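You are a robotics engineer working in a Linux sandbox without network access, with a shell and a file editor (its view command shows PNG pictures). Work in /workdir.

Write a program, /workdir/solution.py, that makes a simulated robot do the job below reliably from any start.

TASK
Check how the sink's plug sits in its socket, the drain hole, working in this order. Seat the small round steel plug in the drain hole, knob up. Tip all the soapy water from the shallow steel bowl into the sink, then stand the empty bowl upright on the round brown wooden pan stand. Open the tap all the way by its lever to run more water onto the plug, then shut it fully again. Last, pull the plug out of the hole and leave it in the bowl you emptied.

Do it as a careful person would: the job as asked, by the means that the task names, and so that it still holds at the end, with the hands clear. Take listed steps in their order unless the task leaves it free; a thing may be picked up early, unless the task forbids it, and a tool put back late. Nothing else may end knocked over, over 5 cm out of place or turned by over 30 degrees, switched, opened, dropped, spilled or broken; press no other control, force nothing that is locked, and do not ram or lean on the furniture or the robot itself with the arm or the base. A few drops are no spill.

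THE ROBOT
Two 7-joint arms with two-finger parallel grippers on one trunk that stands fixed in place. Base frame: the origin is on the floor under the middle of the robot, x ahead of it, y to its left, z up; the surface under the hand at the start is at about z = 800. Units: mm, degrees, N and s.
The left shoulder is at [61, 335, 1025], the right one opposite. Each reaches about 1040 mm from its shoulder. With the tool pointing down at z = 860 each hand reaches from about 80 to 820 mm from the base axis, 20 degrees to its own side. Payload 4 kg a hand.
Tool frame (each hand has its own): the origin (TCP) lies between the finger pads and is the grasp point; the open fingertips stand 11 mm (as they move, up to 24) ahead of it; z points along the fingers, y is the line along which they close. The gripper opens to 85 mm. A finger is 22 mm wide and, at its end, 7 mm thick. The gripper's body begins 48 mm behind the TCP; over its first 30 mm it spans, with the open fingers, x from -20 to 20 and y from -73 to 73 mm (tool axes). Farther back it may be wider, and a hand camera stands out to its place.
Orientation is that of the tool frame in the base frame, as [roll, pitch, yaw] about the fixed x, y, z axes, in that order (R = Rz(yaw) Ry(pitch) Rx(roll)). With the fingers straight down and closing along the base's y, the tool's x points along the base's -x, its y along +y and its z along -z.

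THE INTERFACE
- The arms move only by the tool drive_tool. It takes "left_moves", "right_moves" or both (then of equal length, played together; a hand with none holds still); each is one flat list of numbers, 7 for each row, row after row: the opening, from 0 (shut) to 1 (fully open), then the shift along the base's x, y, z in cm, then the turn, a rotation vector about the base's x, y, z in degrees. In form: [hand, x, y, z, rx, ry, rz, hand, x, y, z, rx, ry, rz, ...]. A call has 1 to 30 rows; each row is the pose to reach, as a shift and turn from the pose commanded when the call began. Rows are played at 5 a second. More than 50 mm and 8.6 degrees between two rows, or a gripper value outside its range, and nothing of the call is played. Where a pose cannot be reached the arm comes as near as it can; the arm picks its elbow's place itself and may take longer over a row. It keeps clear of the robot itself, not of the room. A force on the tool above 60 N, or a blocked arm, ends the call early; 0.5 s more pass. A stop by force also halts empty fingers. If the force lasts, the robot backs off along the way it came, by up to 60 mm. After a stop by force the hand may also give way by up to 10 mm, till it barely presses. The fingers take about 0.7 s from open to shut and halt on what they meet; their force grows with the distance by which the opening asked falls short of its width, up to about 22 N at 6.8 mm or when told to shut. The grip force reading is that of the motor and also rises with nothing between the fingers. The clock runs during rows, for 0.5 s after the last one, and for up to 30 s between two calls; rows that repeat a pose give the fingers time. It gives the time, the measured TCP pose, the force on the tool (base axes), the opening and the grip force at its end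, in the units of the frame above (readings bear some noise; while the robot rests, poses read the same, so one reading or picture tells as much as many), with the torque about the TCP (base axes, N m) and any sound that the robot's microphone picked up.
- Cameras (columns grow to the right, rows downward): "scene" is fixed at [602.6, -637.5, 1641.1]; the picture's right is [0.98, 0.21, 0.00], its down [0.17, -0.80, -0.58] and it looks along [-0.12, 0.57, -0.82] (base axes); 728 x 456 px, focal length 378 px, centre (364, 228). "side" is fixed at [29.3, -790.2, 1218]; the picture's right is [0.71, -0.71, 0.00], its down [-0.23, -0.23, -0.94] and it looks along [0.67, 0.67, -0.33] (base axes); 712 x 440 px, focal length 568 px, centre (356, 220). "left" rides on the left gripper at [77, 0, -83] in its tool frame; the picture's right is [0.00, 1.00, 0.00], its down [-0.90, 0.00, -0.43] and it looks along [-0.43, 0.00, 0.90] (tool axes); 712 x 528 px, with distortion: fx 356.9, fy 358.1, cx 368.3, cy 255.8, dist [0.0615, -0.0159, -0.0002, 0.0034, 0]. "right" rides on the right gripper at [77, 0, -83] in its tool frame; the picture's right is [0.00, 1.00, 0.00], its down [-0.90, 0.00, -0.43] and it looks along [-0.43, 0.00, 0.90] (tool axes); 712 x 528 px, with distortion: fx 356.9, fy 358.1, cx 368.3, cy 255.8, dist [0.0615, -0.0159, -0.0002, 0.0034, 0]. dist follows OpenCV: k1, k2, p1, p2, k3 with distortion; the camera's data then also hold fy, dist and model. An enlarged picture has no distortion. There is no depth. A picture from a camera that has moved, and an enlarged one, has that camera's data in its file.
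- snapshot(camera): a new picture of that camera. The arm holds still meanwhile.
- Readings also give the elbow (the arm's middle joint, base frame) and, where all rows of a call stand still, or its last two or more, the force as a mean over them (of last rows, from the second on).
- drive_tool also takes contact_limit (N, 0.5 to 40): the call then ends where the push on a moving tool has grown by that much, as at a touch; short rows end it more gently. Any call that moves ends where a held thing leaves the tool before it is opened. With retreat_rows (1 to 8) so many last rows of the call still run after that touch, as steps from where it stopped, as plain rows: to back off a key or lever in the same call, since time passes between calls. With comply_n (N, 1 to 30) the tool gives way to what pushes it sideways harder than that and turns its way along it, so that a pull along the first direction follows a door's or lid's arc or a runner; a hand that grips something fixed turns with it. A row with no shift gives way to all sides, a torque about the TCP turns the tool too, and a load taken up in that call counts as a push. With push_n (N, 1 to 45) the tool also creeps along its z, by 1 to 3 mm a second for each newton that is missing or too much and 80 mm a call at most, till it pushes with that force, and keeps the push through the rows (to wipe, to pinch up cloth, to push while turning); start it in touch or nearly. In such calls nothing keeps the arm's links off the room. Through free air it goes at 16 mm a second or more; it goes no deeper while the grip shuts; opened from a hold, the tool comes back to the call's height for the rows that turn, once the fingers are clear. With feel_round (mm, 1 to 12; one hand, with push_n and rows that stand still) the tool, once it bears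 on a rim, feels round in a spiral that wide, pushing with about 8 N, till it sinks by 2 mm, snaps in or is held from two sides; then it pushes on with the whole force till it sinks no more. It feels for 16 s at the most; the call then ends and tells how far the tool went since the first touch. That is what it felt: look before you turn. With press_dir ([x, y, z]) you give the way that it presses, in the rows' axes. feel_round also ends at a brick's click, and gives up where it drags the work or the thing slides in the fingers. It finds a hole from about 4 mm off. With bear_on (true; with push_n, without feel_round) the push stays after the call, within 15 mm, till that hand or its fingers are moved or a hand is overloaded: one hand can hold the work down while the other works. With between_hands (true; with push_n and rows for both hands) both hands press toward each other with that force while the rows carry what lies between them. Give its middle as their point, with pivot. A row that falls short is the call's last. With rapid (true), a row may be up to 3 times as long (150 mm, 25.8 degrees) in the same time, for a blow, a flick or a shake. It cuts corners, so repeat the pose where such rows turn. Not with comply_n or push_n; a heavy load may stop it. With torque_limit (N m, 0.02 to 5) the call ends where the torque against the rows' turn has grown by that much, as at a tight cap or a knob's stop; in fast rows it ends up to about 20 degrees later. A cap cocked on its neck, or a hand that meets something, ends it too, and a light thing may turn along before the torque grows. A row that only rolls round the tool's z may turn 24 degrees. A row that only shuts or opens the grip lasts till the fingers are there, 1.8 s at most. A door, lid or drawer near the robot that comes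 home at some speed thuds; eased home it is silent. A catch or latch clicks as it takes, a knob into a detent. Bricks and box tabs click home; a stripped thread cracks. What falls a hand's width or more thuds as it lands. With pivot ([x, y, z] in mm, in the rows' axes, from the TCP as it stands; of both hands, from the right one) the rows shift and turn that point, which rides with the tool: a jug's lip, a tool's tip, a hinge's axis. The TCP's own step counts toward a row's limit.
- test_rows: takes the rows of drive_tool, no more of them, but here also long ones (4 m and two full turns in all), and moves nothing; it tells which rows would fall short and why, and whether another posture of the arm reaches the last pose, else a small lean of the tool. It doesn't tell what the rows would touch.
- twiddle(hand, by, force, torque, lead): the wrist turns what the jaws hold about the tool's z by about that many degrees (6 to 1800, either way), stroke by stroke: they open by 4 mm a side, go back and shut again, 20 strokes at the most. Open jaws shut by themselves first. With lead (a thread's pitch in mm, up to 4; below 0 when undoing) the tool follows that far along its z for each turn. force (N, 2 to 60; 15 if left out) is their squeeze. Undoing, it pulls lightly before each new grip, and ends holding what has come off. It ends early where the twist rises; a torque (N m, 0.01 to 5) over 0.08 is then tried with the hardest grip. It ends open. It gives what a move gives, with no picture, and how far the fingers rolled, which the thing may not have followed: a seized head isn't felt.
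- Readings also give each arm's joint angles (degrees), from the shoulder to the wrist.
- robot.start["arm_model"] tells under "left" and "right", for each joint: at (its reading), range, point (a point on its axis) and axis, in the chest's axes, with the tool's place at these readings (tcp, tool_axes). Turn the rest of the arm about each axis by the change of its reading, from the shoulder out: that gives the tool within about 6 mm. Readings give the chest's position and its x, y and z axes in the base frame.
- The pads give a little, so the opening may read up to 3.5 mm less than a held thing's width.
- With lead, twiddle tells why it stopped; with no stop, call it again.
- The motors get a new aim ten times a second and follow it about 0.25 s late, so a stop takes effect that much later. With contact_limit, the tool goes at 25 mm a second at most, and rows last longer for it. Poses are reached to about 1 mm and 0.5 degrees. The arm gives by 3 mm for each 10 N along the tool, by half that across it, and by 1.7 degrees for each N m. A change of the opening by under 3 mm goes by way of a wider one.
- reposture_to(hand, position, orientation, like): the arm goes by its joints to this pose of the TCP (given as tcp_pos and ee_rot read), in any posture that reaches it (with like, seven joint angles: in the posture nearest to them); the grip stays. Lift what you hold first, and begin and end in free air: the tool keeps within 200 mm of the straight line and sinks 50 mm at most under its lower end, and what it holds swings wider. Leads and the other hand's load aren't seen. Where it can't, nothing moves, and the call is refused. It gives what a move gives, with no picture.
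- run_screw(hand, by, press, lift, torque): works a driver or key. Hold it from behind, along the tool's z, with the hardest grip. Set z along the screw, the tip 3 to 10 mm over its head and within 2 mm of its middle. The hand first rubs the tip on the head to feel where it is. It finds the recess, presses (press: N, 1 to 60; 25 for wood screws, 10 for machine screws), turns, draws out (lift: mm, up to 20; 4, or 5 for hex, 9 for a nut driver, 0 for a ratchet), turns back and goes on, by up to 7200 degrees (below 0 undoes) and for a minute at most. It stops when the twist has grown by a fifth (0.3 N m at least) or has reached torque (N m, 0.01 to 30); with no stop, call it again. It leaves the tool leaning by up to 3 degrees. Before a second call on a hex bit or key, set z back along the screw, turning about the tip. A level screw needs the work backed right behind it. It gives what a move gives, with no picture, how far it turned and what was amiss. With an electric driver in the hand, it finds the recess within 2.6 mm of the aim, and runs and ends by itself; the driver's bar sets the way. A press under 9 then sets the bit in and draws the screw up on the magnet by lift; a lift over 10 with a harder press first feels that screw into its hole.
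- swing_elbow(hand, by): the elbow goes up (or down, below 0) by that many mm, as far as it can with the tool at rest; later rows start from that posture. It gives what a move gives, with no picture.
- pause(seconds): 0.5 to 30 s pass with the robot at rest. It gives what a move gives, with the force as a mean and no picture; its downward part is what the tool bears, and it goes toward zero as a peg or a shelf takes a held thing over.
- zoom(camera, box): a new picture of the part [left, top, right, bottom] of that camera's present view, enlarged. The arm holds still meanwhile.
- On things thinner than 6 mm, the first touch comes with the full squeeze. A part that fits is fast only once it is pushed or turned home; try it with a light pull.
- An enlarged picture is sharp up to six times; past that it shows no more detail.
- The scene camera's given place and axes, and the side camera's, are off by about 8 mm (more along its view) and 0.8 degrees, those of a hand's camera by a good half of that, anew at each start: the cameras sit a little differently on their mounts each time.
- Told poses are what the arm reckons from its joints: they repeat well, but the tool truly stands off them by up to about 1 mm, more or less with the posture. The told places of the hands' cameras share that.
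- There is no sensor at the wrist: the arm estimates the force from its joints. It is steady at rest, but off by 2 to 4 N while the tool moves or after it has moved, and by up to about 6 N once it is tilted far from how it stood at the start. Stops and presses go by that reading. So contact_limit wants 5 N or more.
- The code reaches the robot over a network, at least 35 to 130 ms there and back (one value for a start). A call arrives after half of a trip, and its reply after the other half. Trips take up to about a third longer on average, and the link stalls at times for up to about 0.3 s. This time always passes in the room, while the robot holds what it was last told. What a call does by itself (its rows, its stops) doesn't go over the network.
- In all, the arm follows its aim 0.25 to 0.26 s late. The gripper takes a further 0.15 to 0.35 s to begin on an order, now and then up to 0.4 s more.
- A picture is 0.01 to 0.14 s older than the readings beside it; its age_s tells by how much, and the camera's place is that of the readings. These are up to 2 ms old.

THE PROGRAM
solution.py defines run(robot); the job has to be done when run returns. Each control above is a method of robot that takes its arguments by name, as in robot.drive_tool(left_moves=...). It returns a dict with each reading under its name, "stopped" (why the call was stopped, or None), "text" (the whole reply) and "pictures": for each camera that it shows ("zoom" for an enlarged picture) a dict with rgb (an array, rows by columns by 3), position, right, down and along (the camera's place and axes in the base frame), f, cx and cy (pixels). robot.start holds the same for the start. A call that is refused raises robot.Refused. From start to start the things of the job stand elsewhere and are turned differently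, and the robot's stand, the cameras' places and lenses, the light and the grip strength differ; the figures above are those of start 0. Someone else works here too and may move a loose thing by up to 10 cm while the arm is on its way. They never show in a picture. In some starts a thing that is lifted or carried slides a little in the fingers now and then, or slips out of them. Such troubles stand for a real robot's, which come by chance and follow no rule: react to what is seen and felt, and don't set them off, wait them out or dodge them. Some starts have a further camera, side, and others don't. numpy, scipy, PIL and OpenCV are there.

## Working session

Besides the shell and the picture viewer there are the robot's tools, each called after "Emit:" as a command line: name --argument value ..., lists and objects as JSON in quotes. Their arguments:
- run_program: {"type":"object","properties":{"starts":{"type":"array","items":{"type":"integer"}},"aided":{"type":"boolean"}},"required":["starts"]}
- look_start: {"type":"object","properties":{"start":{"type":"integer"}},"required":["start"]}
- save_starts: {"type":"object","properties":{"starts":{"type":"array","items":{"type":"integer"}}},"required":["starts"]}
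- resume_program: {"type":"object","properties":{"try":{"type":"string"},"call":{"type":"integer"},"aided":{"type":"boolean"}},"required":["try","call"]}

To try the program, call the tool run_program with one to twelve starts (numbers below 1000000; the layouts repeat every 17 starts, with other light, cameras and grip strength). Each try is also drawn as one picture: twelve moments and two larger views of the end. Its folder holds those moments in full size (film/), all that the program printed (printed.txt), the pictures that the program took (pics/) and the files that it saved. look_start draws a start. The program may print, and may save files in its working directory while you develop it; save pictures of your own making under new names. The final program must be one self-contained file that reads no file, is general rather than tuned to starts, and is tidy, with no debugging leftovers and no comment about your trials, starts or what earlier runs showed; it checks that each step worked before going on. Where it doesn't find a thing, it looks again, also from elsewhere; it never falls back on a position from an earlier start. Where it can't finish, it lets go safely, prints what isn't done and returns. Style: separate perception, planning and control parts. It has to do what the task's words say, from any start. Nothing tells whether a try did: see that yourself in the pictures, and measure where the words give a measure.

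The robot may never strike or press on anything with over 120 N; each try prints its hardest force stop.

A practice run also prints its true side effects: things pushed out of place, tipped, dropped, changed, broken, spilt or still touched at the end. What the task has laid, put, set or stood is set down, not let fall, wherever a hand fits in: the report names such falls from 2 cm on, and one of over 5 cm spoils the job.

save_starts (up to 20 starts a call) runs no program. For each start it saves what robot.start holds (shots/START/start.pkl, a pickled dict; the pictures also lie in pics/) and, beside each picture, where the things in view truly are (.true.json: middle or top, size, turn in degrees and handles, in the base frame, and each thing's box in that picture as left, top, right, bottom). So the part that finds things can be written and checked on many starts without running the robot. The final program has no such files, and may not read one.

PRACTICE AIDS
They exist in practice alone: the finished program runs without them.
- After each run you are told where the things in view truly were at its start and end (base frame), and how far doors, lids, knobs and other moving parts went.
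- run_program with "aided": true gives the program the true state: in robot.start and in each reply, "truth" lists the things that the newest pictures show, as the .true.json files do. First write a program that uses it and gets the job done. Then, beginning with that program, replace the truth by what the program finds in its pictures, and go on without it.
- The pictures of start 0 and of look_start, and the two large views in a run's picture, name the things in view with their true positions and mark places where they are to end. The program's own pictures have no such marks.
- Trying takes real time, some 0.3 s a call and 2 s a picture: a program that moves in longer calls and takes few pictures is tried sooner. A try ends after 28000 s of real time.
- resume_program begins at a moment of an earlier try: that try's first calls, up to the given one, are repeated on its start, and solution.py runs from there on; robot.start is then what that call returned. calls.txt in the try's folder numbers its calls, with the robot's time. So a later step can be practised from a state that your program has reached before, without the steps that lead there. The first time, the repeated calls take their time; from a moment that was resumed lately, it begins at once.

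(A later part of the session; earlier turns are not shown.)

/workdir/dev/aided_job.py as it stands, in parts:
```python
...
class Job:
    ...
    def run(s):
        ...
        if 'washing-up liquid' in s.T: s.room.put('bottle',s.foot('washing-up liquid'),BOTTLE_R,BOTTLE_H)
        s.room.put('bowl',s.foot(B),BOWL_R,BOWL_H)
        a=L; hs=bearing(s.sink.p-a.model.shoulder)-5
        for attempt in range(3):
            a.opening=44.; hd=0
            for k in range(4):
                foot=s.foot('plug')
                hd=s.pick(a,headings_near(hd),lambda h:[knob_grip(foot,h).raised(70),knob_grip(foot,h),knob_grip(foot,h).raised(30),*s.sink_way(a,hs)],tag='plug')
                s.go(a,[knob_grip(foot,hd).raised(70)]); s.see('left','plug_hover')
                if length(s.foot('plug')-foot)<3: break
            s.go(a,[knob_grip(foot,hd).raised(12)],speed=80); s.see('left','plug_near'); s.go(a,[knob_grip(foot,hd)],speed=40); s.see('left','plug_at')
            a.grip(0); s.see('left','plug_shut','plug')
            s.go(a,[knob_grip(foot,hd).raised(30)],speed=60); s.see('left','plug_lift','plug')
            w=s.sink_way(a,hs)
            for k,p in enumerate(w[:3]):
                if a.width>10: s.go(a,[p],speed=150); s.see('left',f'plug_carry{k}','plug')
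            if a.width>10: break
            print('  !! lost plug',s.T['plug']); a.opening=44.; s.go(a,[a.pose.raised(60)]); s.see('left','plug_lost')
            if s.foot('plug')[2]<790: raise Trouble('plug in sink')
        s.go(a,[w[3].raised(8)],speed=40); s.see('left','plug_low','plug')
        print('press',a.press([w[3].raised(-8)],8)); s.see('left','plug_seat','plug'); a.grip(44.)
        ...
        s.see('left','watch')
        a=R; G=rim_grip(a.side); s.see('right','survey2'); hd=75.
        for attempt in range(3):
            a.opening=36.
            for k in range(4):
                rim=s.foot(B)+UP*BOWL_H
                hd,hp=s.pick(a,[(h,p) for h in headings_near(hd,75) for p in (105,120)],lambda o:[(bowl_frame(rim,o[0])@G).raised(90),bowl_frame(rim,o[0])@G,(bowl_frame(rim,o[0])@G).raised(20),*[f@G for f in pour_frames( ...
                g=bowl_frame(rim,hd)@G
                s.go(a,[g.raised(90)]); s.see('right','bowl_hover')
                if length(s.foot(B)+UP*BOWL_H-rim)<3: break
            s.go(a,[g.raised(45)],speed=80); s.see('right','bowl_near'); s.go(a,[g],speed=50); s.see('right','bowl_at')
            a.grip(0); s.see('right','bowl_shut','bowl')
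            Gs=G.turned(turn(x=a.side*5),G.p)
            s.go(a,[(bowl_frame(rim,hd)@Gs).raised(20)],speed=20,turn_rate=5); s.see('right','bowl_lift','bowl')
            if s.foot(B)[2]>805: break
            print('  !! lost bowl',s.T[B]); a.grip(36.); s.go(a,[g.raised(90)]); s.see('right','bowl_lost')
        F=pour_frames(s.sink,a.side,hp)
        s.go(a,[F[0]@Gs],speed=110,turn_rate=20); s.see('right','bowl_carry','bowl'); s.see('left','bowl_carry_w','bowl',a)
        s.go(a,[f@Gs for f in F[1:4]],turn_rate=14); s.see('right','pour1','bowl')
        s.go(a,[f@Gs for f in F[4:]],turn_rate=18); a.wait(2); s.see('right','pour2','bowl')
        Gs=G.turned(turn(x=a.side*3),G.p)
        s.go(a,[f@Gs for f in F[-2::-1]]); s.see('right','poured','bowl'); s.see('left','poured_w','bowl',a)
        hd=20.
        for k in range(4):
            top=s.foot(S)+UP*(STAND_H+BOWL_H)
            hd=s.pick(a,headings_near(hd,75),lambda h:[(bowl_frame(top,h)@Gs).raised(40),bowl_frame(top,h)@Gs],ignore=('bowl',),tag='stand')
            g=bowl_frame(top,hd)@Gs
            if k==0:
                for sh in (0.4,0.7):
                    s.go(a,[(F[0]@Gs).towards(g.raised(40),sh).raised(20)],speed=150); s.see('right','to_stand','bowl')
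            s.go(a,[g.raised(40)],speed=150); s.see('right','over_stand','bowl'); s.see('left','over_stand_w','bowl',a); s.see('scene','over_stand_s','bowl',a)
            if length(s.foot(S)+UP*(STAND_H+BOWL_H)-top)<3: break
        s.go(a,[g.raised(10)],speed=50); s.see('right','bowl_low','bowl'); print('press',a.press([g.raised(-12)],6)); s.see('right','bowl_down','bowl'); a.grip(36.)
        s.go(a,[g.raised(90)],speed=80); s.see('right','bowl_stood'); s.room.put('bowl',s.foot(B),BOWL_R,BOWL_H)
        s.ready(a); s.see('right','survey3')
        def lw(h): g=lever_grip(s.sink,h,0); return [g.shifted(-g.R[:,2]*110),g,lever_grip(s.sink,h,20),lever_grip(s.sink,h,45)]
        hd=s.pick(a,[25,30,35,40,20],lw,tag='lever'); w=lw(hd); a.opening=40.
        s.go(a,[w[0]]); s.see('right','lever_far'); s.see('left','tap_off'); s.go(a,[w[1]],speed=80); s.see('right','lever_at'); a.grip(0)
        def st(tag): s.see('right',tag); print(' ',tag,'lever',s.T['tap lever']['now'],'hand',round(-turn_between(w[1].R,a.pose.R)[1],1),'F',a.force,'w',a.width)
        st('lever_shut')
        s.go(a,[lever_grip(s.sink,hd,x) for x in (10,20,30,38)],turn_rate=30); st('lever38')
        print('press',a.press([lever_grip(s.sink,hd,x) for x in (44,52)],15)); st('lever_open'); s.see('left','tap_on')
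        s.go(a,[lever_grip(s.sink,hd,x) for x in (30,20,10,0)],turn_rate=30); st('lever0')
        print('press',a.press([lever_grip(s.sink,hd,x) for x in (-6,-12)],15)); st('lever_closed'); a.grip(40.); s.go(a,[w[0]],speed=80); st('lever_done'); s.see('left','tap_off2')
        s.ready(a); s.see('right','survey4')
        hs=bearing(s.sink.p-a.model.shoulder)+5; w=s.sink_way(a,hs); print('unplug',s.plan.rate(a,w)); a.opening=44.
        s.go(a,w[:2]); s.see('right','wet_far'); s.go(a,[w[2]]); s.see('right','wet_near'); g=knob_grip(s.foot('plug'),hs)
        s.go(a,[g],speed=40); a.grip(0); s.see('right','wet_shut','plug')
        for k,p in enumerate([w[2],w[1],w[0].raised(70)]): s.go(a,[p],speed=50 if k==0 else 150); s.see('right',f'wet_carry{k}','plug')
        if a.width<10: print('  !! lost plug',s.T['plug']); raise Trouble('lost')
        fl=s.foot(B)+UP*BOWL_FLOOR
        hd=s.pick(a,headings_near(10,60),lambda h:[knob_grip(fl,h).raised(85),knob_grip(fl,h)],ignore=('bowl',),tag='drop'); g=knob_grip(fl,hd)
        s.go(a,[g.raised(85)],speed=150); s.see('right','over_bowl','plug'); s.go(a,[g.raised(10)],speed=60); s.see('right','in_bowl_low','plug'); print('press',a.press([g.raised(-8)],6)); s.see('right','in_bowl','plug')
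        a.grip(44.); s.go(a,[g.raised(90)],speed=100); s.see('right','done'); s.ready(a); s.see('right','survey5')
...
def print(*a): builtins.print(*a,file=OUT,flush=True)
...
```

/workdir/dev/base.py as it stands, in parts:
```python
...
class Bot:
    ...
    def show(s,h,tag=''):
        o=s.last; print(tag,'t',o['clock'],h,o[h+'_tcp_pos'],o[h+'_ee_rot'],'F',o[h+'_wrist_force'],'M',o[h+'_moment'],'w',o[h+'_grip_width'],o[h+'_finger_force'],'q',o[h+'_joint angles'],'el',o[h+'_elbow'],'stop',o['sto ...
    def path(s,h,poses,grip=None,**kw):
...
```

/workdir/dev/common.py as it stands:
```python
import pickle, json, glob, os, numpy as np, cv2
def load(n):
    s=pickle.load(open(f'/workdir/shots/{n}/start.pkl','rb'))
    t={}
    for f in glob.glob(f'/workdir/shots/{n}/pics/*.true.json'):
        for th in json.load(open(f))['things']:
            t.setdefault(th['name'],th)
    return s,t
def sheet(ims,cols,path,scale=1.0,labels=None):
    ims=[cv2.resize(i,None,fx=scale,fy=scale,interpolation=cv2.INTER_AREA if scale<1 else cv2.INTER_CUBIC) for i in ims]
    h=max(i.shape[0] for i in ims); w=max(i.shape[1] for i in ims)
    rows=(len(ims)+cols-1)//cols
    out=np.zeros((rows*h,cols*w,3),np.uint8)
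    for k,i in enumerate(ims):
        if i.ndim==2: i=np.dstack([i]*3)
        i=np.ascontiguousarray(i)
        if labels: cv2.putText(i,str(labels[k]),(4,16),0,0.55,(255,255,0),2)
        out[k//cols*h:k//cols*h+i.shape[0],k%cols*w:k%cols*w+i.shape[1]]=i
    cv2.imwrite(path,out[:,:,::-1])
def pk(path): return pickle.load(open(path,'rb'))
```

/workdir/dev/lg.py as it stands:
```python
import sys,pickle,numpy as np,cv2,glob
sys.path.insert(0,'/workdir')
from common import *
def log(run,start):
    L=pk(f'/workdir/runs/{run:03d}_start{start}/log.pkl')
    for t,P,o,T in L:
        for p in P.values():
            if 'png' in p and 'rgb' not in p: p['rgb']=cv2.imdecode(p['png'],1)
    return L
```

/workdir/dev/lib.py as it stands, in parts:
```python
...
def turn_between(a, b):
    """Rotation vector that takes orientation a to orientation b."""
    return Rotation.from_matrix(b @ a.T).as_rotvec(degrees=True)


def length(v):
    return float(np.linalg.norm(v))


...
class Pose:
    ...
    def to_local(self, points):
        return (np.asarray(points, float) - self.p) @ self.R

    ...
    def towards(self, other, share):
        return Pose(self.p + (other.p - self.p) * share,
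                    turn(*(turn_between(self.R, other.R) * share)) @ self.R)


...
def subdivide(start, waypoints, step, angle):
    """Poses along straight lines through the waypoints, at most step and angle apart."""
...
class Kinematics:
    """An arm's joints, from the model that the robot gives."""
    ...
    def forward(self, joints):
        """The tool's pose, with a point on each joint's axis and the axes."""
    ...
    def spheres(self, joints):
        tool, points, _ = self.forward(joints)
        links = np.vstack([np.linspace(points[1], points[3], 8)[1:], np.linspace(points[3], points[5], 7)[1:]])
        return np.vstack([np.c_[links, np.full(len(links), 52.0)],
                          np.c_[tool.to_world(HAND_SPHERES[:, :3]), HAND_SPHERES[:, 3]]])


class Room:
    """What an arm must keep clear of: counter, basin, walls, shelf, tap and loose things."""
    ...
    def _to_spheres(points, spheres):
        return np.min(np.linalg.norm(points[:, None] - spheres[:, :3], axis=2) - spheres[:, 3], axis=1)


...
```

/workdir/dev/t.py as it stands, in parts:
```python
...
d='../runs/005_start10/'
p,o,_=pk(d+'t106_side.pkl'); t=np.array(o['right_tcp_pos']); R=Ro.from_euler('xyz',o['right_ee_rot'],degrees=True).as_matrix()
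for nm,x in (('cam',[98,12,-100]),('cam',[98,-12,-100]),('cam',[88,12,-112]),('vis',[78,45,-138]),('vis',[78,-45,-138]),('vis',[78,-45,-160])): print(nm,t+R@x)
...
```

```bash
cd /workdir/dev; cat > fitw.py <<'E'
from lg import *
from lib import *
np.set_printoptions(precision=2,suppress=True,linewidth=200)
def P_(o,h): return Pose(np.array(o[h+'_tcp_pos']),Rotation.from_euler('xyz',o[h+'_ee_rot'],degrees=True).as_matrix())
segs=[]
ok={'left':{('survey','calib'),('calib','calib'),('calib','plug_hover'),('plug_hover','plug_near'),('plug_lift','plug_carry0'),('plug_carry0','plug_carry1'),('plug_carry1','plug_carry2')},
'right':{('calib','calib'),('calib','plug_hover'),('survey2','bowl_hover'),('bowl_lift','bowl_carry'),('to_stand','to_stand'),('to_stand','over_stand'),('survey3','lever_far'),('wet_carry2','over_bowl'),('poured_w','to_stand')}}
for run,s in [(8,k) for k in (1,2,3,5,6,7,8,9)]+[(7,1),(7,4)]:
    L=pk(f'/workdir/runs/{run:03d}_start{s}/log.pkl')
    for h in ok:
        K=Kinematics(L[0][2],h)
        for a,b in zip(L,L[1:]):
            if (a[0],b[0]) in ok[h] and length(P_(a[2],h).p-P_(b[2],h).p)>20:
                segs.append((s,h,a[0],b[0],K,np.array(a[2][h+'_joint angles']),np.array(b[2][h+'_joint angles']),P_(a[2],h),P_(b[2],h)))
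def sim(K,q,A,B,W,gain=0,rest=None,step=20,ang=4):
    for goal in subdivide(A,[B],step,ang):
        for k in range(3):
            tool,points,axes=K.forward(q)
            e=np.r_[(goal.p-tool.p)/300,np.radians(turn_between(tool.R,goal.R))]
            J=np.vstack([np.cross(axes,tool.p-points).T/300,axes.T])
            inv=W[:,None]*J.T@np.linalg.inv(J*W@J.T+1e-5*np.eye(6))
            q=q+np.degrees(inv@e)
    return q
if __name__=='__main__':
    for g in segs:
        s,h,a,b,K,q0,q1,A,B=g
        q=sim(K,q0,A,B,np.ones(7)); d=length(K.forward(q)[1][3]-K.forward(q1)[1][3])
        if d>8: print(s,h,a,b,round(d),'q0',q0,'true',q1,'diff',q1-q)
    print(len(segs))
E
python fitw.py
```

```text
1 left calib calib 8 q0 [  9.3  14.6  24.4 138.1 -94.7  59.2 146.1] true [ -8.7  -4.1 -12.5  99.9  -1.7  58.7   1.5] diff [-14.66   0.28 -13.43  -0.41  -1.66   0.02   1.66]
1 left plug_hover plug_near 22 q0 [  -2.9   26.4  -16.1  116.3   26.1   72.5 -164.1] true [   3.8   32.9   -7.4  119.6   26.4   61.9 -165.8] diff [ 5.27 -0.75  7.18  0.19 -3.   -1.71  3.81]
1 right calib calib 15 q0 [-3.6 -3.7 -7.8 99.5 -1.  59.3  1.1] true [  9.3  14.9  24.5 138.4 -95.2  59.7 146.7] diff [ 7.71  0.41  9.37  0.24  0.23  2.72 -0.35]
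2 left calib plug_hover 40 q0 [ 0.7  2.9 -3.7 93.1 -0.2 59.   0.9] true [  31.2   23.5   21.2  121.6   42.8   43.  -120.5] diff [13.74  0.68 17.92  0.51 -6.89 -5.17  7.08]
2 right survey2 bowl_hover 31 q0 [ -6.    3.3 -11.   92.5   0.6  59.5  -0.1] true [-44.2  19.9 -23.5 117.  -32.8  46.2 122.8] diff [-12.21   1.49 -15.7   -0.38   6.07  -3.28  -6.15]
3 left survey calib 25 q0 [ 2.9 16.5 -0.5 76.4 -0.7 62.1  1.9] true [-33.5  21.3 -40.  106.1 -39.4  24.2  68.2] diff [ -7.96   2.24 -11.18  -0.28   9.14  -3.13  -7.54]
3 left calib calib 14 q0 [-33.5  21.3 -40.  106.1 -39.4  24.2  68.2] true [ 5.2 16.3  2.6 76.6 -1.8 62.   2.7] diff [ 6.91 -0.38  9.86  0.21 -4.17  0.04  3.17]
3 left calib plug_hover 59 q0 [ 5.2 16.3  2.6 76.6 -1.8 62.   2.7] true [ 47.8  25.7  54.8 129.3  31.2  18.  -87.6] diff [ 15.48   5.    21.97   0.53 -22.    -7.41  22.27]
3 right calib calib 80 q0 [ 3.6 16.6  0.3 76.1 -0.9 62.6  2. ] true [-48.   48.2 -67.  110.3 -34.8  10.4  93.4] diff [ -7.71   9.68 -17.04  -0.16  35.75 -12.1  -30.39]
3 right calib plug_hover 16 q0 [-48.   48.2 -67.  110.3 -34.8  10.4  93.4] true [ 3.5 16.6  0.4 76.2 -1.3 62.4  2.4] diff [ 7.27 -0.46 10.34  0.37 -4.29 -0.05  3.04]
3 right survey2 bowl_hover 91 q0 [ 3.5 16.6  0.4 76.1 -1.3 62.4  2.4] true [-73.1  24.4 -47.1 117.9 -18.6  46.5 118.5] diff [-30.61   7.02 -40.65  -0.89  17.64  -7.87 -18.8 ]
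5 left survey calib 10 q0 [ 8.4 -4.   3.1 99.7  0.5 59.5 -0.3] true [  9.6  15.1  25.1 138.3 -95.   60.3 146.7] diff [-4.53 -0.43 -5.68 -0.1  -0.29 -1.67  0.26]
6 left survey calib 53 q0 [ 4.6  9.4  1.1 85.6 -0.9 59.7  2. ] true [-40.5  18.7 -44.4 117.1 -64.4  24.2  98.6] diff [-21.48   4.53 -27.59  -0.65   9.58  -9.1   -6.98]
6 left calib calib 15 q0 [-40.5  18.7 -44.4 117.1 -64.4  24.2  98.6] true [ 2.6  9.6 -1.3 85.4 -0.1 59.9  1.1] diff [11.35 -0.69 14.09  0.44 -3.73 -0.14  3.02]
6 left calib plug_hover 75 q0 [ 2.6  9.6 -1.3 85.4 -0.1 59.9  1.1] true [  62.8   22.    42.4  129.6   44.7   26.9 -108.1] diff [ 27.32   3.4   35.26   0.84 -15.08 -10.84  15.81]
6 right calib calib 159 q0 [-0.8  9.8 -5.9 85.   1.1 60.3  0.1] true [-53.4  45.8 -70.6 119.4 -60.6   7.6 118.8] diff [-21.76  18.21 -38.92  -0.65  27.87 -28.64 -19.5 ]
6 right calib plug_hover 15 q0 [-53.4  45.8 -70.6 119.4 -60.6   7.6 118.8] true [-0.7  9.8 -5.6 85.   0.8 60.3  0.7] diff [11.04 -0.79 13.67  0.37 -3.84 -0.19  2.99]
6 right survey2 bowl_hover 61 q0 [-0.7  9.8 -5.6 85.   0.8 60.3  0.7] true [-68.   16.3 -36.4 124.9 -29.2  48.2 130.7] diff [-31.74   3.76 -38.35  -0.98   9.87  -6.35 -11.68]
7 right survey2 bowl_hover 11 q0 [ -7.3   3.2 -12.2  92.9   0.5  58.7   0.2] true [-36.8  13.4  -9.3 125.2 -40.2  48.7 133.5] diff [-6.52  0.32 -7.75 -0.14  1.66 -1.39 -1.95]
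8 left survey calib 61 q0 [ 4.5  9.6  1.  85.2 -1.  60.3  1.9] true [-42.9  19.8 -47.9 117.5 -65.3  22.9 101.4] diff [-23.69   5.49 -30.44  -0.63  10.55 -10.23  -7.28]
8 left calib calib 14 q0 [-42.9  19.8 -47.9 117.5 -65.3  22.9 101.4] true [ 1.4  9.6 -2.6 85.4 -0.1 59.9  1.4] diff [11.14 -0.71 13.77  0.35 -3.83 -0.06  3.11]
8 left calib plug_hover 37 q0 [ 1.4  9.6 -2.6 85.4 -0.1 59.9  1.4] true [  38.5   21.1   23.6  125.9   34.5   50.6 -131.6] diff [14.07  0.77 18.01  0.38 -5.5  -3.99  6.96]
8 right calib calib 162 q0 [-0.1  9.7 -4.7 85.1  0.4 60.2  0.6] true [-53.3  45.5 -70.5 119.4 -60.1   7.6 117.8] diff [-22.86  18.37 -40.34  -0.58  28.24 -29.14 -19.79]
8 right calib plug_hover 14 q0 [-53.3  45.5 -70.5 119.4 -60.1   7.6 117.8] true [-1.4  9.6 -6.4 85.4  0.7 59.8  0.5] diff [10.47 -0.76 12.92  0.4  -3.54 -0.13  2.84]
8 right survey2 bowl_hover 61 q0 [-1.4  9.6 -6.4 85.4  0.7 59.8  0.5] true [-70.8  16.2 -35.2 124.8 -28.6  50.  133.7] diff [-32.36   3.51 -39.02  -1.04   9.66  -6.11 -11.58]
9 left calib plug_hover 50 q0 [ 0.9  2.9 -3.5 93.1 -0.3 58.9  0.6] true [  39.2   21.2   25.5  126.3   48.9   35.4 -116.8] diff [18.92  0.91 23.99  0.56 -8.55 -7.14  8.68]
9 left plug_carry0 plug_carry1 8 q0 [  15.2   31.6  -15.4  116.9  149.7    4.2 -138.9] true [  12.1   51.3  -22.3  110.9  150.7   17.6 -134.2] diff [-1.32  0.51 -2.1  -0.05 -3.55  0.69  4.44]
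9 right calib calib 15 q0 [ 7.2  2.7  3.2 93.2 -0.8 59.1  1.3] true [-11.8  19.1  -3.3 129.4 -94.5  50.1 143.1] diff [-6.2   0.15 -7.64 -0.16  0.16 -2.63  0.37]
1 left calib calib 8 q0 [  9.3  14.6  24.4 138.1 -94.7  59.2 146.1] true [ -8.7  -4.1 -12.5  99.9  -1.7  58.7   1.5] diff [-14.66   0.28 -13.43  -0.41  -1.66   0.02   1.66]
1 left plug_hover plug_near 21 q0 [  -2.8   26.4  -16.1  116.3   26.1   72.7 -164.1] true [   3.6   33.    -7.7  119.6   26.6   61.9 -165.9] diff [ 5.07 -0.74  6.86  0.22 -2.82 -1.76  3.65]
1 right calib calib 15 q0 [-3.6 -3.7 -7.8 99.5 -1.  59.3  1.1] true [  9.3  14.9  24.5 138.4 -95.2  59.7 146.7] diff [ 7.71  0.41  9.37  0.24  0.23  2.72 -0.35]
4 left survey calib 21 q0 [ 2.  16.5 -1.9 76.3  0.2 62.3  1.2] true [-33.3  21.4 -40.  105.7 -39.1  24.4  68. ] diff [-6.53  1.9  -9.34 -0.12  7.78 -2.78 -6.4 ]
4 left calib calib 14 q0 [-33.3  21.4 -40.  105.7 -39.1  24.4  68. ] true [ 4.6 16.4  2.  76.5 -1.8 62.2  2.8] diff [ 6.74 -0.29  9.5   0.21 -3.98  0.04  2.87]
4 left calib plug_hover 31 q0 [ 4.6 16.4  2.  76.5 -1.8 62.2  2.8] true [ 38.2  30.3  45.8 118.1  25.1  22.8 -82. ] diff [  6.77   2.47  10.12   0.26 -12.28  -2.86  11.64]
4 right calib calib 76 q0 [ 3.1 16.5 -0.6 76.3 -0.3 62.3  1.6] true [-48.5  49.1 -67.8 110.3 -32.3  10.1  91.7] diff [ -7.     9.23 -15.87  -0.19  36.77 -11.3  -31.71]
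4 right calib plug_hover 16 q0 [-48.5  49.1 -67.8 110.3 -32.3  10.1  91.7] true [ 3.4 16.3  0.  76.5 -0.6 62.1  1.8] diff [ 7.52 -0.59 10.83  0.31 -4.58 -0.03  3.37]
4 right survey2 bowl_hover 45 q0 [ 3.5 16.4  0.  76.4 -0.6 62.1  1.8] true [-50.   32.8 -36.1 100.1 -16.   48.3 106.6] diff [-10.23   3.31 -15.99  -0.49  11.35  -2.97 -10.06]
132
```

```bash
cd /workdir/dev; cat > fitw2.py <<'E'
from fitw import *
from scipy.optimize import least_squares
import random
S=[g for g in segs if not (g[0] in(1,4) and segs.index(g)>100)]
S=[g for g in S if length(g[7].p-g[8].p)>100][::1]
print(len(S))
def res(x):
    W=np.exp(np.r_[0,x])
    out=[]
    for s,h,a,b,K,q0,q1,A,B in S:
        q=sim(K,q0,A,B,W,step=40,ang=8); out+=list((q-q1)[[0,2,4]])
    return np.array(out)
r0=res(np.zeros(6)); print('rms0',np.sqrt(np.mean(r0**2)))
f=least_squares(res,np.zeros(6),loss='soft_l1',f_scale=3,max_nfev=12,diff_step=0.05,x_scale=1)
print(np.exp(np.r_[0,f.x]),np.sqrt(np.mean(f.fun**2)))
for g,r in zip(S,f.fun.reshape(-1,3)):
    if np.abs(r).max()>5: print(g[:4],r)
E
time python fitw2.py
```

```text
84
rms0 10.682976493057346
[1.   0.39 0.73 3.17 0.53 1.19 0.45] 5.992504771953016
(1, 'left', 'survey', 'calib') [12.61 15.89  0.49]
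(1, 'left', 'calib', 'calib') [5.53 5.13 0.58]
(1, 'left', 'plug_lift', 'plug_carry0') [2.51 3.45 7.54]
(1, 'right', 'calib', 'calib') [5.78 7.16 0.27]
(1, 'right', 'calib', 'plug_hover') [6.31 5.72 0.69]
(2, 'left', 'calib', 'plug_hover') [-7.12 -9.33  3.83]
(2, 'left', 'plug_lift', 'plug_carry0') [0.57 0.81 7.33]
(2, 'right', 'survey2', 'bowl_hover') [ 5.    6.53 -2.73]
(2, 'right', 'survey3', 'lever_far') [-1.01 -2.14  5.84]
(3, 'left', 'calib', 'calib') [ 4.38  6.12 -2.4 ]
(3, 'left', 'calib', 'plug_hover') [-2.53 -3.91  5.88]
(3, 'left', 'plug_lift', 'plug_carry0') [-1.99 -3.38  5.14]
(3, 'right', 'calib', 'plug_hover') [ 5.48  7.87 -3.3 ]
(3, 'right', 'survey2', 'bowl_hover') [12.74 17.84 -9.67]
(3, 'right', 'bowl_lift', 'bowl_carry') [ 2.87  5.57 -6.77]
(3, 'right', 'survey3', 'lever_far') [-1.68 -4.6   7.61]
(3, 'right', 'wet_carry2', 'over_bowl') [-1.92 -3.16  5.6 ]
(5, 'left', 'survey', 'calib') [21.9  28.69  1.15]
(5, 'left', 'calib', 'calib') [6.47 5.94 0.64]
(5, 'right', 'calib', 'calib') [11.65 14.54  0.57]
(6, 'left', 'survey', 'calib') [ 6.75  9.1  -4.34]
(6, 'left', 'calib', 'plug_hover') [-13.7  -18.13   9.55]
(6, 'right', 'calib', 'calib') [  2.04   5.37 -13.16]
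(6, 'right', 'survey2', 'bowl_hover') [19.93 24.39 -7.05]
(6, 'right', 'bowl_lift', 'bowl_carry') [ 4.17  6.93 -7.78]
(6, 'right', 'survey3', 'lever_far') [-1.73 -3.9   8.24]
(7, 'right', 'bowl_lift', 'bowl_carry') [ 3.44  5.12 -4.07]
(7, 'right', 'to_stand', 'over_stand') [ 2.14  4.34 -5.07]
(8, 'left', 'survey', 'calib') [ 8.45 11.23 -5.32]
(8, 'left', 'calib', 'plug_hover') [-4.01 -5.22  1.77]
(8, 'right', 'calib', 'calib') [  3.03   7.59 -15.38]
(8, 'right', 'survey2', 'bowl_hover') [20.73 25.26 -6.98]
(8, 'right', 'bowl_lift', 'bowl_carry') [ 4.4   7.23 -8.1 ]
(8, 'right', 'survey3', 'lever_far') [-1.77 -4.04  8.69]
(9, 'left', 'calib', 'plug_hover') [-11.61 -14.75   5.72]
real	0m35.877s
user	0m35.641s
sys	0m0.132s
```

```bash
cd /workdir/dev; cat > fitw3.py <<'E'
from fitw import *
from scipy.optimize import least_squares
S=[g for g in segs if not (g[0] in(1,4) and segs.index(g)>100)]
S=[g for g in S if length(g[7].p-g[8].p)>50]
def sim2(K,q,A,B,pull,step=30,ang=6):
    for goal in subdivide(A,[B],step,ang):
        for k in range(2):
            tool,points,axes=K.forward(q)
            e=np.r_[(goal.p-tool.p)/300,np.radians(turn_between(tool.R,goal.R))]
            J=np.vstack([np.cross(axes,tool.p-points).T/300,axes.T])
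            inv=J.T@np.linalg.inv(J@J.T+1e-5*np.eye(6))
            q=q+np.degrees(inv@e)+((np.eye(7)-inv@J)@pull(q) if k==0 else 0)
    return q
def run(name,mk,x0):
    def res(x):
        out=[]
        for s,h,a,b,K,q0,q1,A,B in S:
            q=sim2(K,q0,A,B,mk(x,K)); out+=list((q-q1)[[0,2,4]])
        return np.array(out)
    f=least_squares(res,x0,loss='soft_l1',f_scale=3,max_nfev=10)
    print(name,np.round(f.x,3).tolist(),np.sqrt(np.mean(f.fun**2)),np.median(np.abs(f.fun)))
    return f
if __name__=='__main__':
    f=run('centre',lambda x,K:(lambda q:-x[0]*q),[0.05])
    f=run('centre7',lambda x,K:(lambda q:-x*q),np.full(7,0.03))
    f=run('cubic',lambda x,K:(lambda q:-x[0]*q-x[1]*100*((q-(K.low+K.high)/2)/((K.high-K.low)/2))**3),[0.02,0.05])
    f=run('home',lambda x,K:(lambda q:-x[0]*(q-K.home)),[0.02])
E
time python fitw3.py
```

```text
centre [0.051] 13.298040967324305 5.030418875978447
centre7 [-0.037, 0.05, 0.059, 0.031, 0.05, 0.033, 0.017] 10.830246933265018 3.0752980422117098
cubic [0.003, 0.0] 9.410737206822 0.7253654262470937
home [0.001] 9.444351878293595 0.7851800651245995
real	0m50.325s
user	0m50.088s
sys	0m0.116s
```

```bash
cd /workdir/dev; cat > fitw4.py <<'E'
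from fitw3 import *
L=pk('/workdir/runs/008_start6/log.pkl'); K=Kinematics(L[0][2],'left')
sink=Pose(np.array([673.,0,630]),np.eye(3)); room=Room(sink)
q0=np.array([53,39.2,42,110.2,86,-29,-89]); q1=np.array([0.6,9.8,-3.7,85,0.2,60.4,1.0])
for q in np.linspace(q0,q1,11):
    sp=K.spheres(q); d=room._to_spheres(sink.to_local(sp[:,:3]),room.tap)-sp[:,3]
    print(K.forward(q)[0].p,d.min().round(),d.argmin())
def simw(K,q,A,B,x,step=30,ang=6):
    mid=(K.low+K.high)/2; half=(K.high-K.low)/2
    for goal in subdivide(A,[B],step,ang):
        for k in range(2):
            tool,points,axes=K.forward(q)
            e=np.r_[(goal.p-tool.p)/300,np.radians(turn_between(tool.R,goal.R))]
            J=np.vstack([np.cross(axes,tool.p-points).T/300,axes.T])
            inv=J.T@np.linalg.inv(J@J.T+1e-5*np.eye(6))
            dq=np.degrees(inv@e)
            u=(q-mid)/half
            W=1/(1+x[0]*np.abs(u)/(1-u*u)**2*((u*dq>0)+x[1]*(u*dq<=0)))
            inv=W[:,None]*J.T@np.linalg.inv(J*W@J.T+1e-5*np.eye(6))
            q=q+np.degrees(inv@e)
    return q
def simp(K,q,A,B,x,step=30,ang=6):
    for goal in subdivide(A,[B],step,ang):
        for k in range(2):
            tool,points,axes=K.forward(q)
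            e=np.r_[(goal.p-tool.p)/300,np.radians(turn_between(tool.R,goal.R))]
            J=np.vstack([np.cross(axes,tool.p-points).T/300,axes.T])
            dq=J.T@np.linalg.solve(J@J.T+1e-5*np.eye(6),e)
            if k==0:
                for it in range(3):
                    W=1/(np.abs(dq)/np.abs(dq).max()+x[1])**x[0]
                    dq=(dq+W*(J.T@np.linalg.solve(J*W@J.T+1e-6*np.eye(6),e)))/2
            q=q+np.degrees(dq)
    return q
def ev(f,x):
    r=np.array([(f(K,q0,A,B,x)-q1)[[0,2,4]] for s,h,a,b,K,q0,q1,A,B in S]); print(f.__name__,x,np.sqrt(np.mean(r**2)).round(2),np.median(np.abs(r)).round(2))
for x in ([0,0],[.3,0],[1,0],[.3,1],[1,1]): ev(simw,x)
for x in ([.3,.1],[1,.3],[1,1]): ev(simp,x)
E
time python fitw4.py
```

```text
[597.37  50.27 873.23] 62.0 20
[655.22  82.01 917.34] 53.0 20
[697.51 126.57 960.02] 75.0 28
[722.55 178.05 997.47] 102.0 28
[ 730.6   229.65 1027.52] 144.0 28
[ 723.7   274.86 1049.9 ] 184.0 28
[ 705.    308.43 1066.14] 216.0 28
[ 678.03  327.08 1079.14] 239.0 28
[ 645.85  329.76 1092.42] 253.0 28
[ 610.48  317.45 1109.33] 262.0 28
[ 572.62  292.77 1132.31] 268.0 29
simw [0, 0] 9.47 0.65
simw [0.3, 0] 8.71 0.64
simw [1, 0] 10.29 0.93
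simw [0.3, 1] 8.86 1.18
simw [1, 1] 8.61 2.26
simp [0.3, 0.1] 7.55 1.13
simp [1, 0.3] 5.47 1.55
simp [1, 1] 6.89 1.31
real	0m5.026s
user	0m5.050s
sys	0m0.133s
```

```bash
cd /workdir/dev; cat > fitw5.py <<'E'
from fitw import *
S=[g for g in segs if not (g[0] in(1,4) and segs.index(g)>100)]
S=[g for g in S if length(g[7].p-g[8].p)>50]
spd={'plug_carry0':(150,38),'plug_carry1':(150,38),'plug_carry2':(150,38),'bowl_carry':(110,20),'to_stand':(150,38),'over_stand':(150,38),'over_bowl':(150,38),'plug_near':(80,38)}
def aims(A,B,tag):
    v,w=spd.get(tag,(200,38))
    T=max(length(B.p-A.p)/v,length(turn_between(A.R,B.R))/w); n=max(2,int(np.ceil(T*5*np.pi/2)))
    m=(1-np.cos(np.linspace(0,np.pi,n+1)))/2
    m=np.interp(np.arange(1,2*n+1)/2,np.arange(n+1),m)
    return [A.towards(B,s) for s in m]+[B]*6
def simc(K,q,goals,lim,iters=4,lam=1e-5):
    peak=0
    for goal in goals:
        q0=q
        for k in range(iters):
            tool,points,axes=K.forward(q)
            e=np.r_[(goal.p-tool.p)/300,np.radians(turn_between(tool.R,goal.R))]
            if length(e)<1e-3: break
            J=np.vstack([np.cross(axes,tool.p-points).T/300,axes.T])
            q=np.clip(q+np.degrees(J.T@np.linalg.solve(J@J.T+lam*np.eye(6),e)),q0-lim,q0+lim)
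        peak=np.maximum(peak,np.abs(q-q0))
    return q,peak*10
G=[aims(g[7],g[8],g[3]) for g in S]
if __name__=='__main__':
  rows=[]
  for g,a in zip(S,G):
    q,pk_=simc(g[4],g[5],a,99); rows.append((np.abs(q-g[6]).max(),g[:4],pk_.round()))
  rows.sort(key=lambda r:-r[0])
  for r in rows[:40:2]+rows[40::6]: print(round(r[0],1),*r[1:])
  for lim in (2.5,3,3.5,4,5,6):
    r=np.array([(simc(g[4],g[5],a,lim,10)[0]-g[6])[[0,2,4]] for g,a in zip(S,G)]); print(lim,np.sqrt(np.mean(r**2)).round(2),np.median(np.abs(r)).round(2))
E
time python fitw5.py
```

```text
40.7 (3, 'right', 'survey2', 'bowl_hover') [27.  9.  7. 28. 31. 16. 80.]
39.3 (6, 'right', 'calib', 'calib') [ 28.  22.  25.  27.  79.  32. 108.]
38.4 (6, 'right', 'survey2', 'bowl_hover') [18. 10.  8. 26. 33. 14. 83.]
35.2 (6, 'left', 'calib', 'plug_hover') [ 26.  17.   8.  35.  56.  28. 104.]
27.8 (6, 'left', 'survey', 'calib') [23. 12. 19. 28. 74. 33. 99.]
22.2 (3, 'left', 'calib', 'plug_hover') [17. 13. 19. 32. 38. 24. 72.]
17.9 (2, 'left', 'calib', 'plug_hover') [10. 15.  8. 18. 34. 13. 70.]
15.2 (5, 'left', 'calib', 'calib') [ 17.  25.  28.  28.  96.  37. 128.]
14.5 (1, 'left', 'calib', 'calib') [ 18.  24.  28.  27.  95.  35. 127.]
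13.9 (8, 'left', 'calib', 'calib') [32. 19. 36. 28. 69. 36. 97.]
13.7 (5, 'right', 'calib', 'plug_hover') [ 17.  25.  28.  28.  96.  36. 128.]
11.0 (3, 'left', 'survey', 'calib') [30. 10. 30. 29. 51. 35. 75.]
10.2 (3, 'left', 'calib', 'calib') [34. 13. 36. 29. 44. 36. 70.]
9.2 (9, 'left', 'plug_lift', 'plug_carry0') [28.  6. 37. 11. 74. 17. 46.]
7.7 (9, 'right', 'calib', 'calib') [ 12.  20.   5.  27.  88.  30. 118.]
6.8 (2, 'left', 'plug_lift', 'plug_carry0') [27.  5. 30. 10. 61. 16. 28.]
5.5 (7, 'right', 'survey3', 'lever_far') [21. 28. 33. 12. 32. 30. 48.]
4.2 (2, 'right', 'survey3', 'lever_far') [21. 28. 33. 12. 31. 31. 48.]
3.2 (1, 'left', 'survey', 'calib') [ 18.  24.  29.  27.  91.  34. 123.]
2.4 (7, 'right', 'calib', 'calib') [ 11.  20.   4.  27.  86.  30. 116.]
2.3 (2, 'left', 'survey', 'calib') [ 11.  20.   5.  27.  87.  29. 116.]
1.5 (1, 'left', 'plug_carry1', 'plug_carry2') [ 5. 17.  4. 18.  3.  3.  3.]
1.0 (1, 'left', 'calib', 'plug_hover') [ 7. 14. 13.  8. 21. 14. 57.]
0.9 (6, 'right', 'poured_w', 'to_stand') [ 4.  6. 13.  3.  9.  9. 24.]
0.7 (3, 'left', 'plug_hover', 'plug_near') [ 4. 15.  3.  4.  3. 15.  5.]
0.6 (3, 'right', 'to_stand', 'over_stand') [20.  2. 29.  3.  3.  9. 29.]
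0.5 (3, 'right', 'to_stand', 'to_stand') [ 9.  8. 18.  7.  6. 12. 23.]
0.4 (7, 'right', 'bowl_lift', 'bowl_carry') [15.  4.  4. 10.  3.  5. 12.]
0.3 (5, 'left', 'plug_hover', 'plug_near') [ 4. 10.  6.  4.  1. 14.  0.]
0.2 (2, 'left', 'plug_carry1', 'plug_carry2') [ 5. 17.  3. 18.  1.  2.  2.]
0.1 (3, 'right', 'wet_carry2', 'over_bowl') [20.  3.  7.  5.  2.  3.  9.]
0.1 (7, 'left', 'plug_carry1', 'plug_carry2') [ 3. 17.  2. 18.  1.  2.  0.]
2.5 20.99 2.77
3 21.97 1.75
3.5 20.04 0.98
4 18.75 0.8
5 16.96 0.81
6 14.71 0.79
real	0m21.546s
user	0m21.503s
sys	0m0.116s
```

```bash
cd /workdir/dev; ls ../runs/008_start6/ ../runs/008_start6/film; python - <<'E'
from lg import *
L=pk('/workdir/runs/008_start6/log.pkl')
for t,P,o,T in L:
    if t in('calib','watch'): print(t,T['tap spout'])
fs=sorted(glob.glob('/workdir/runs/008_start6/film/*.png'))[:6]
sheet([cv2.imread(f)[:,:,::-1] for f in fs],3,'/workdir/view/a.png',0.7,[os.path.basename(f) for f in fs])
E
```

```text
../runs/008_start6/:
calls.txt
film
film.png
log.pkl
out.txt
pics
printed.txt
solution.py

../runs/008_start6/film:
00_0s.png
01_16s.png
02_37s.png
03_51s.png
04_65s.png
05_83s.png
06_95s.png
07_110s.png
08_122s.png
09_137s.png
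10_162s.png
11_178s.png
calib {'name': 'tap spout', 'centre': [800.0, 0.0, 1072.0], 'handles': [[688.0, 0.0, 1035.0]], 'moves': 'turns', 'axis': [0.0, 0.0, 1.0], 'pivot': [878.0, 0.0, 892.0], 'now': 0.0, 'shut_open': [0.0, 60.0]}
calib {'name': 'tap spout', 'centre': [800.0, 0.0, 1072.0], 'handles': [[688.0, 0.0, 1035.0]], 'moves': 'turns', 'axis': [0.0, 0.0, 1.0], 'pivot': [878.0, 0.0, 892.0], 'now': 0.0, 'shut_open': [0.0, 60.0]}
watch {'name': 'tap spout', 'centre': [803.0, 20.0, 1072.0], 'handles': [[694.0, 48.0, 1035.0]], 'moves': 'turns', 'axis': [0.0, 0.0, 1.0], 'pivot': [878.0, 0.0, 892.0], 'now': -14.6, 'shut_open': [0.0, 60.0]}
```

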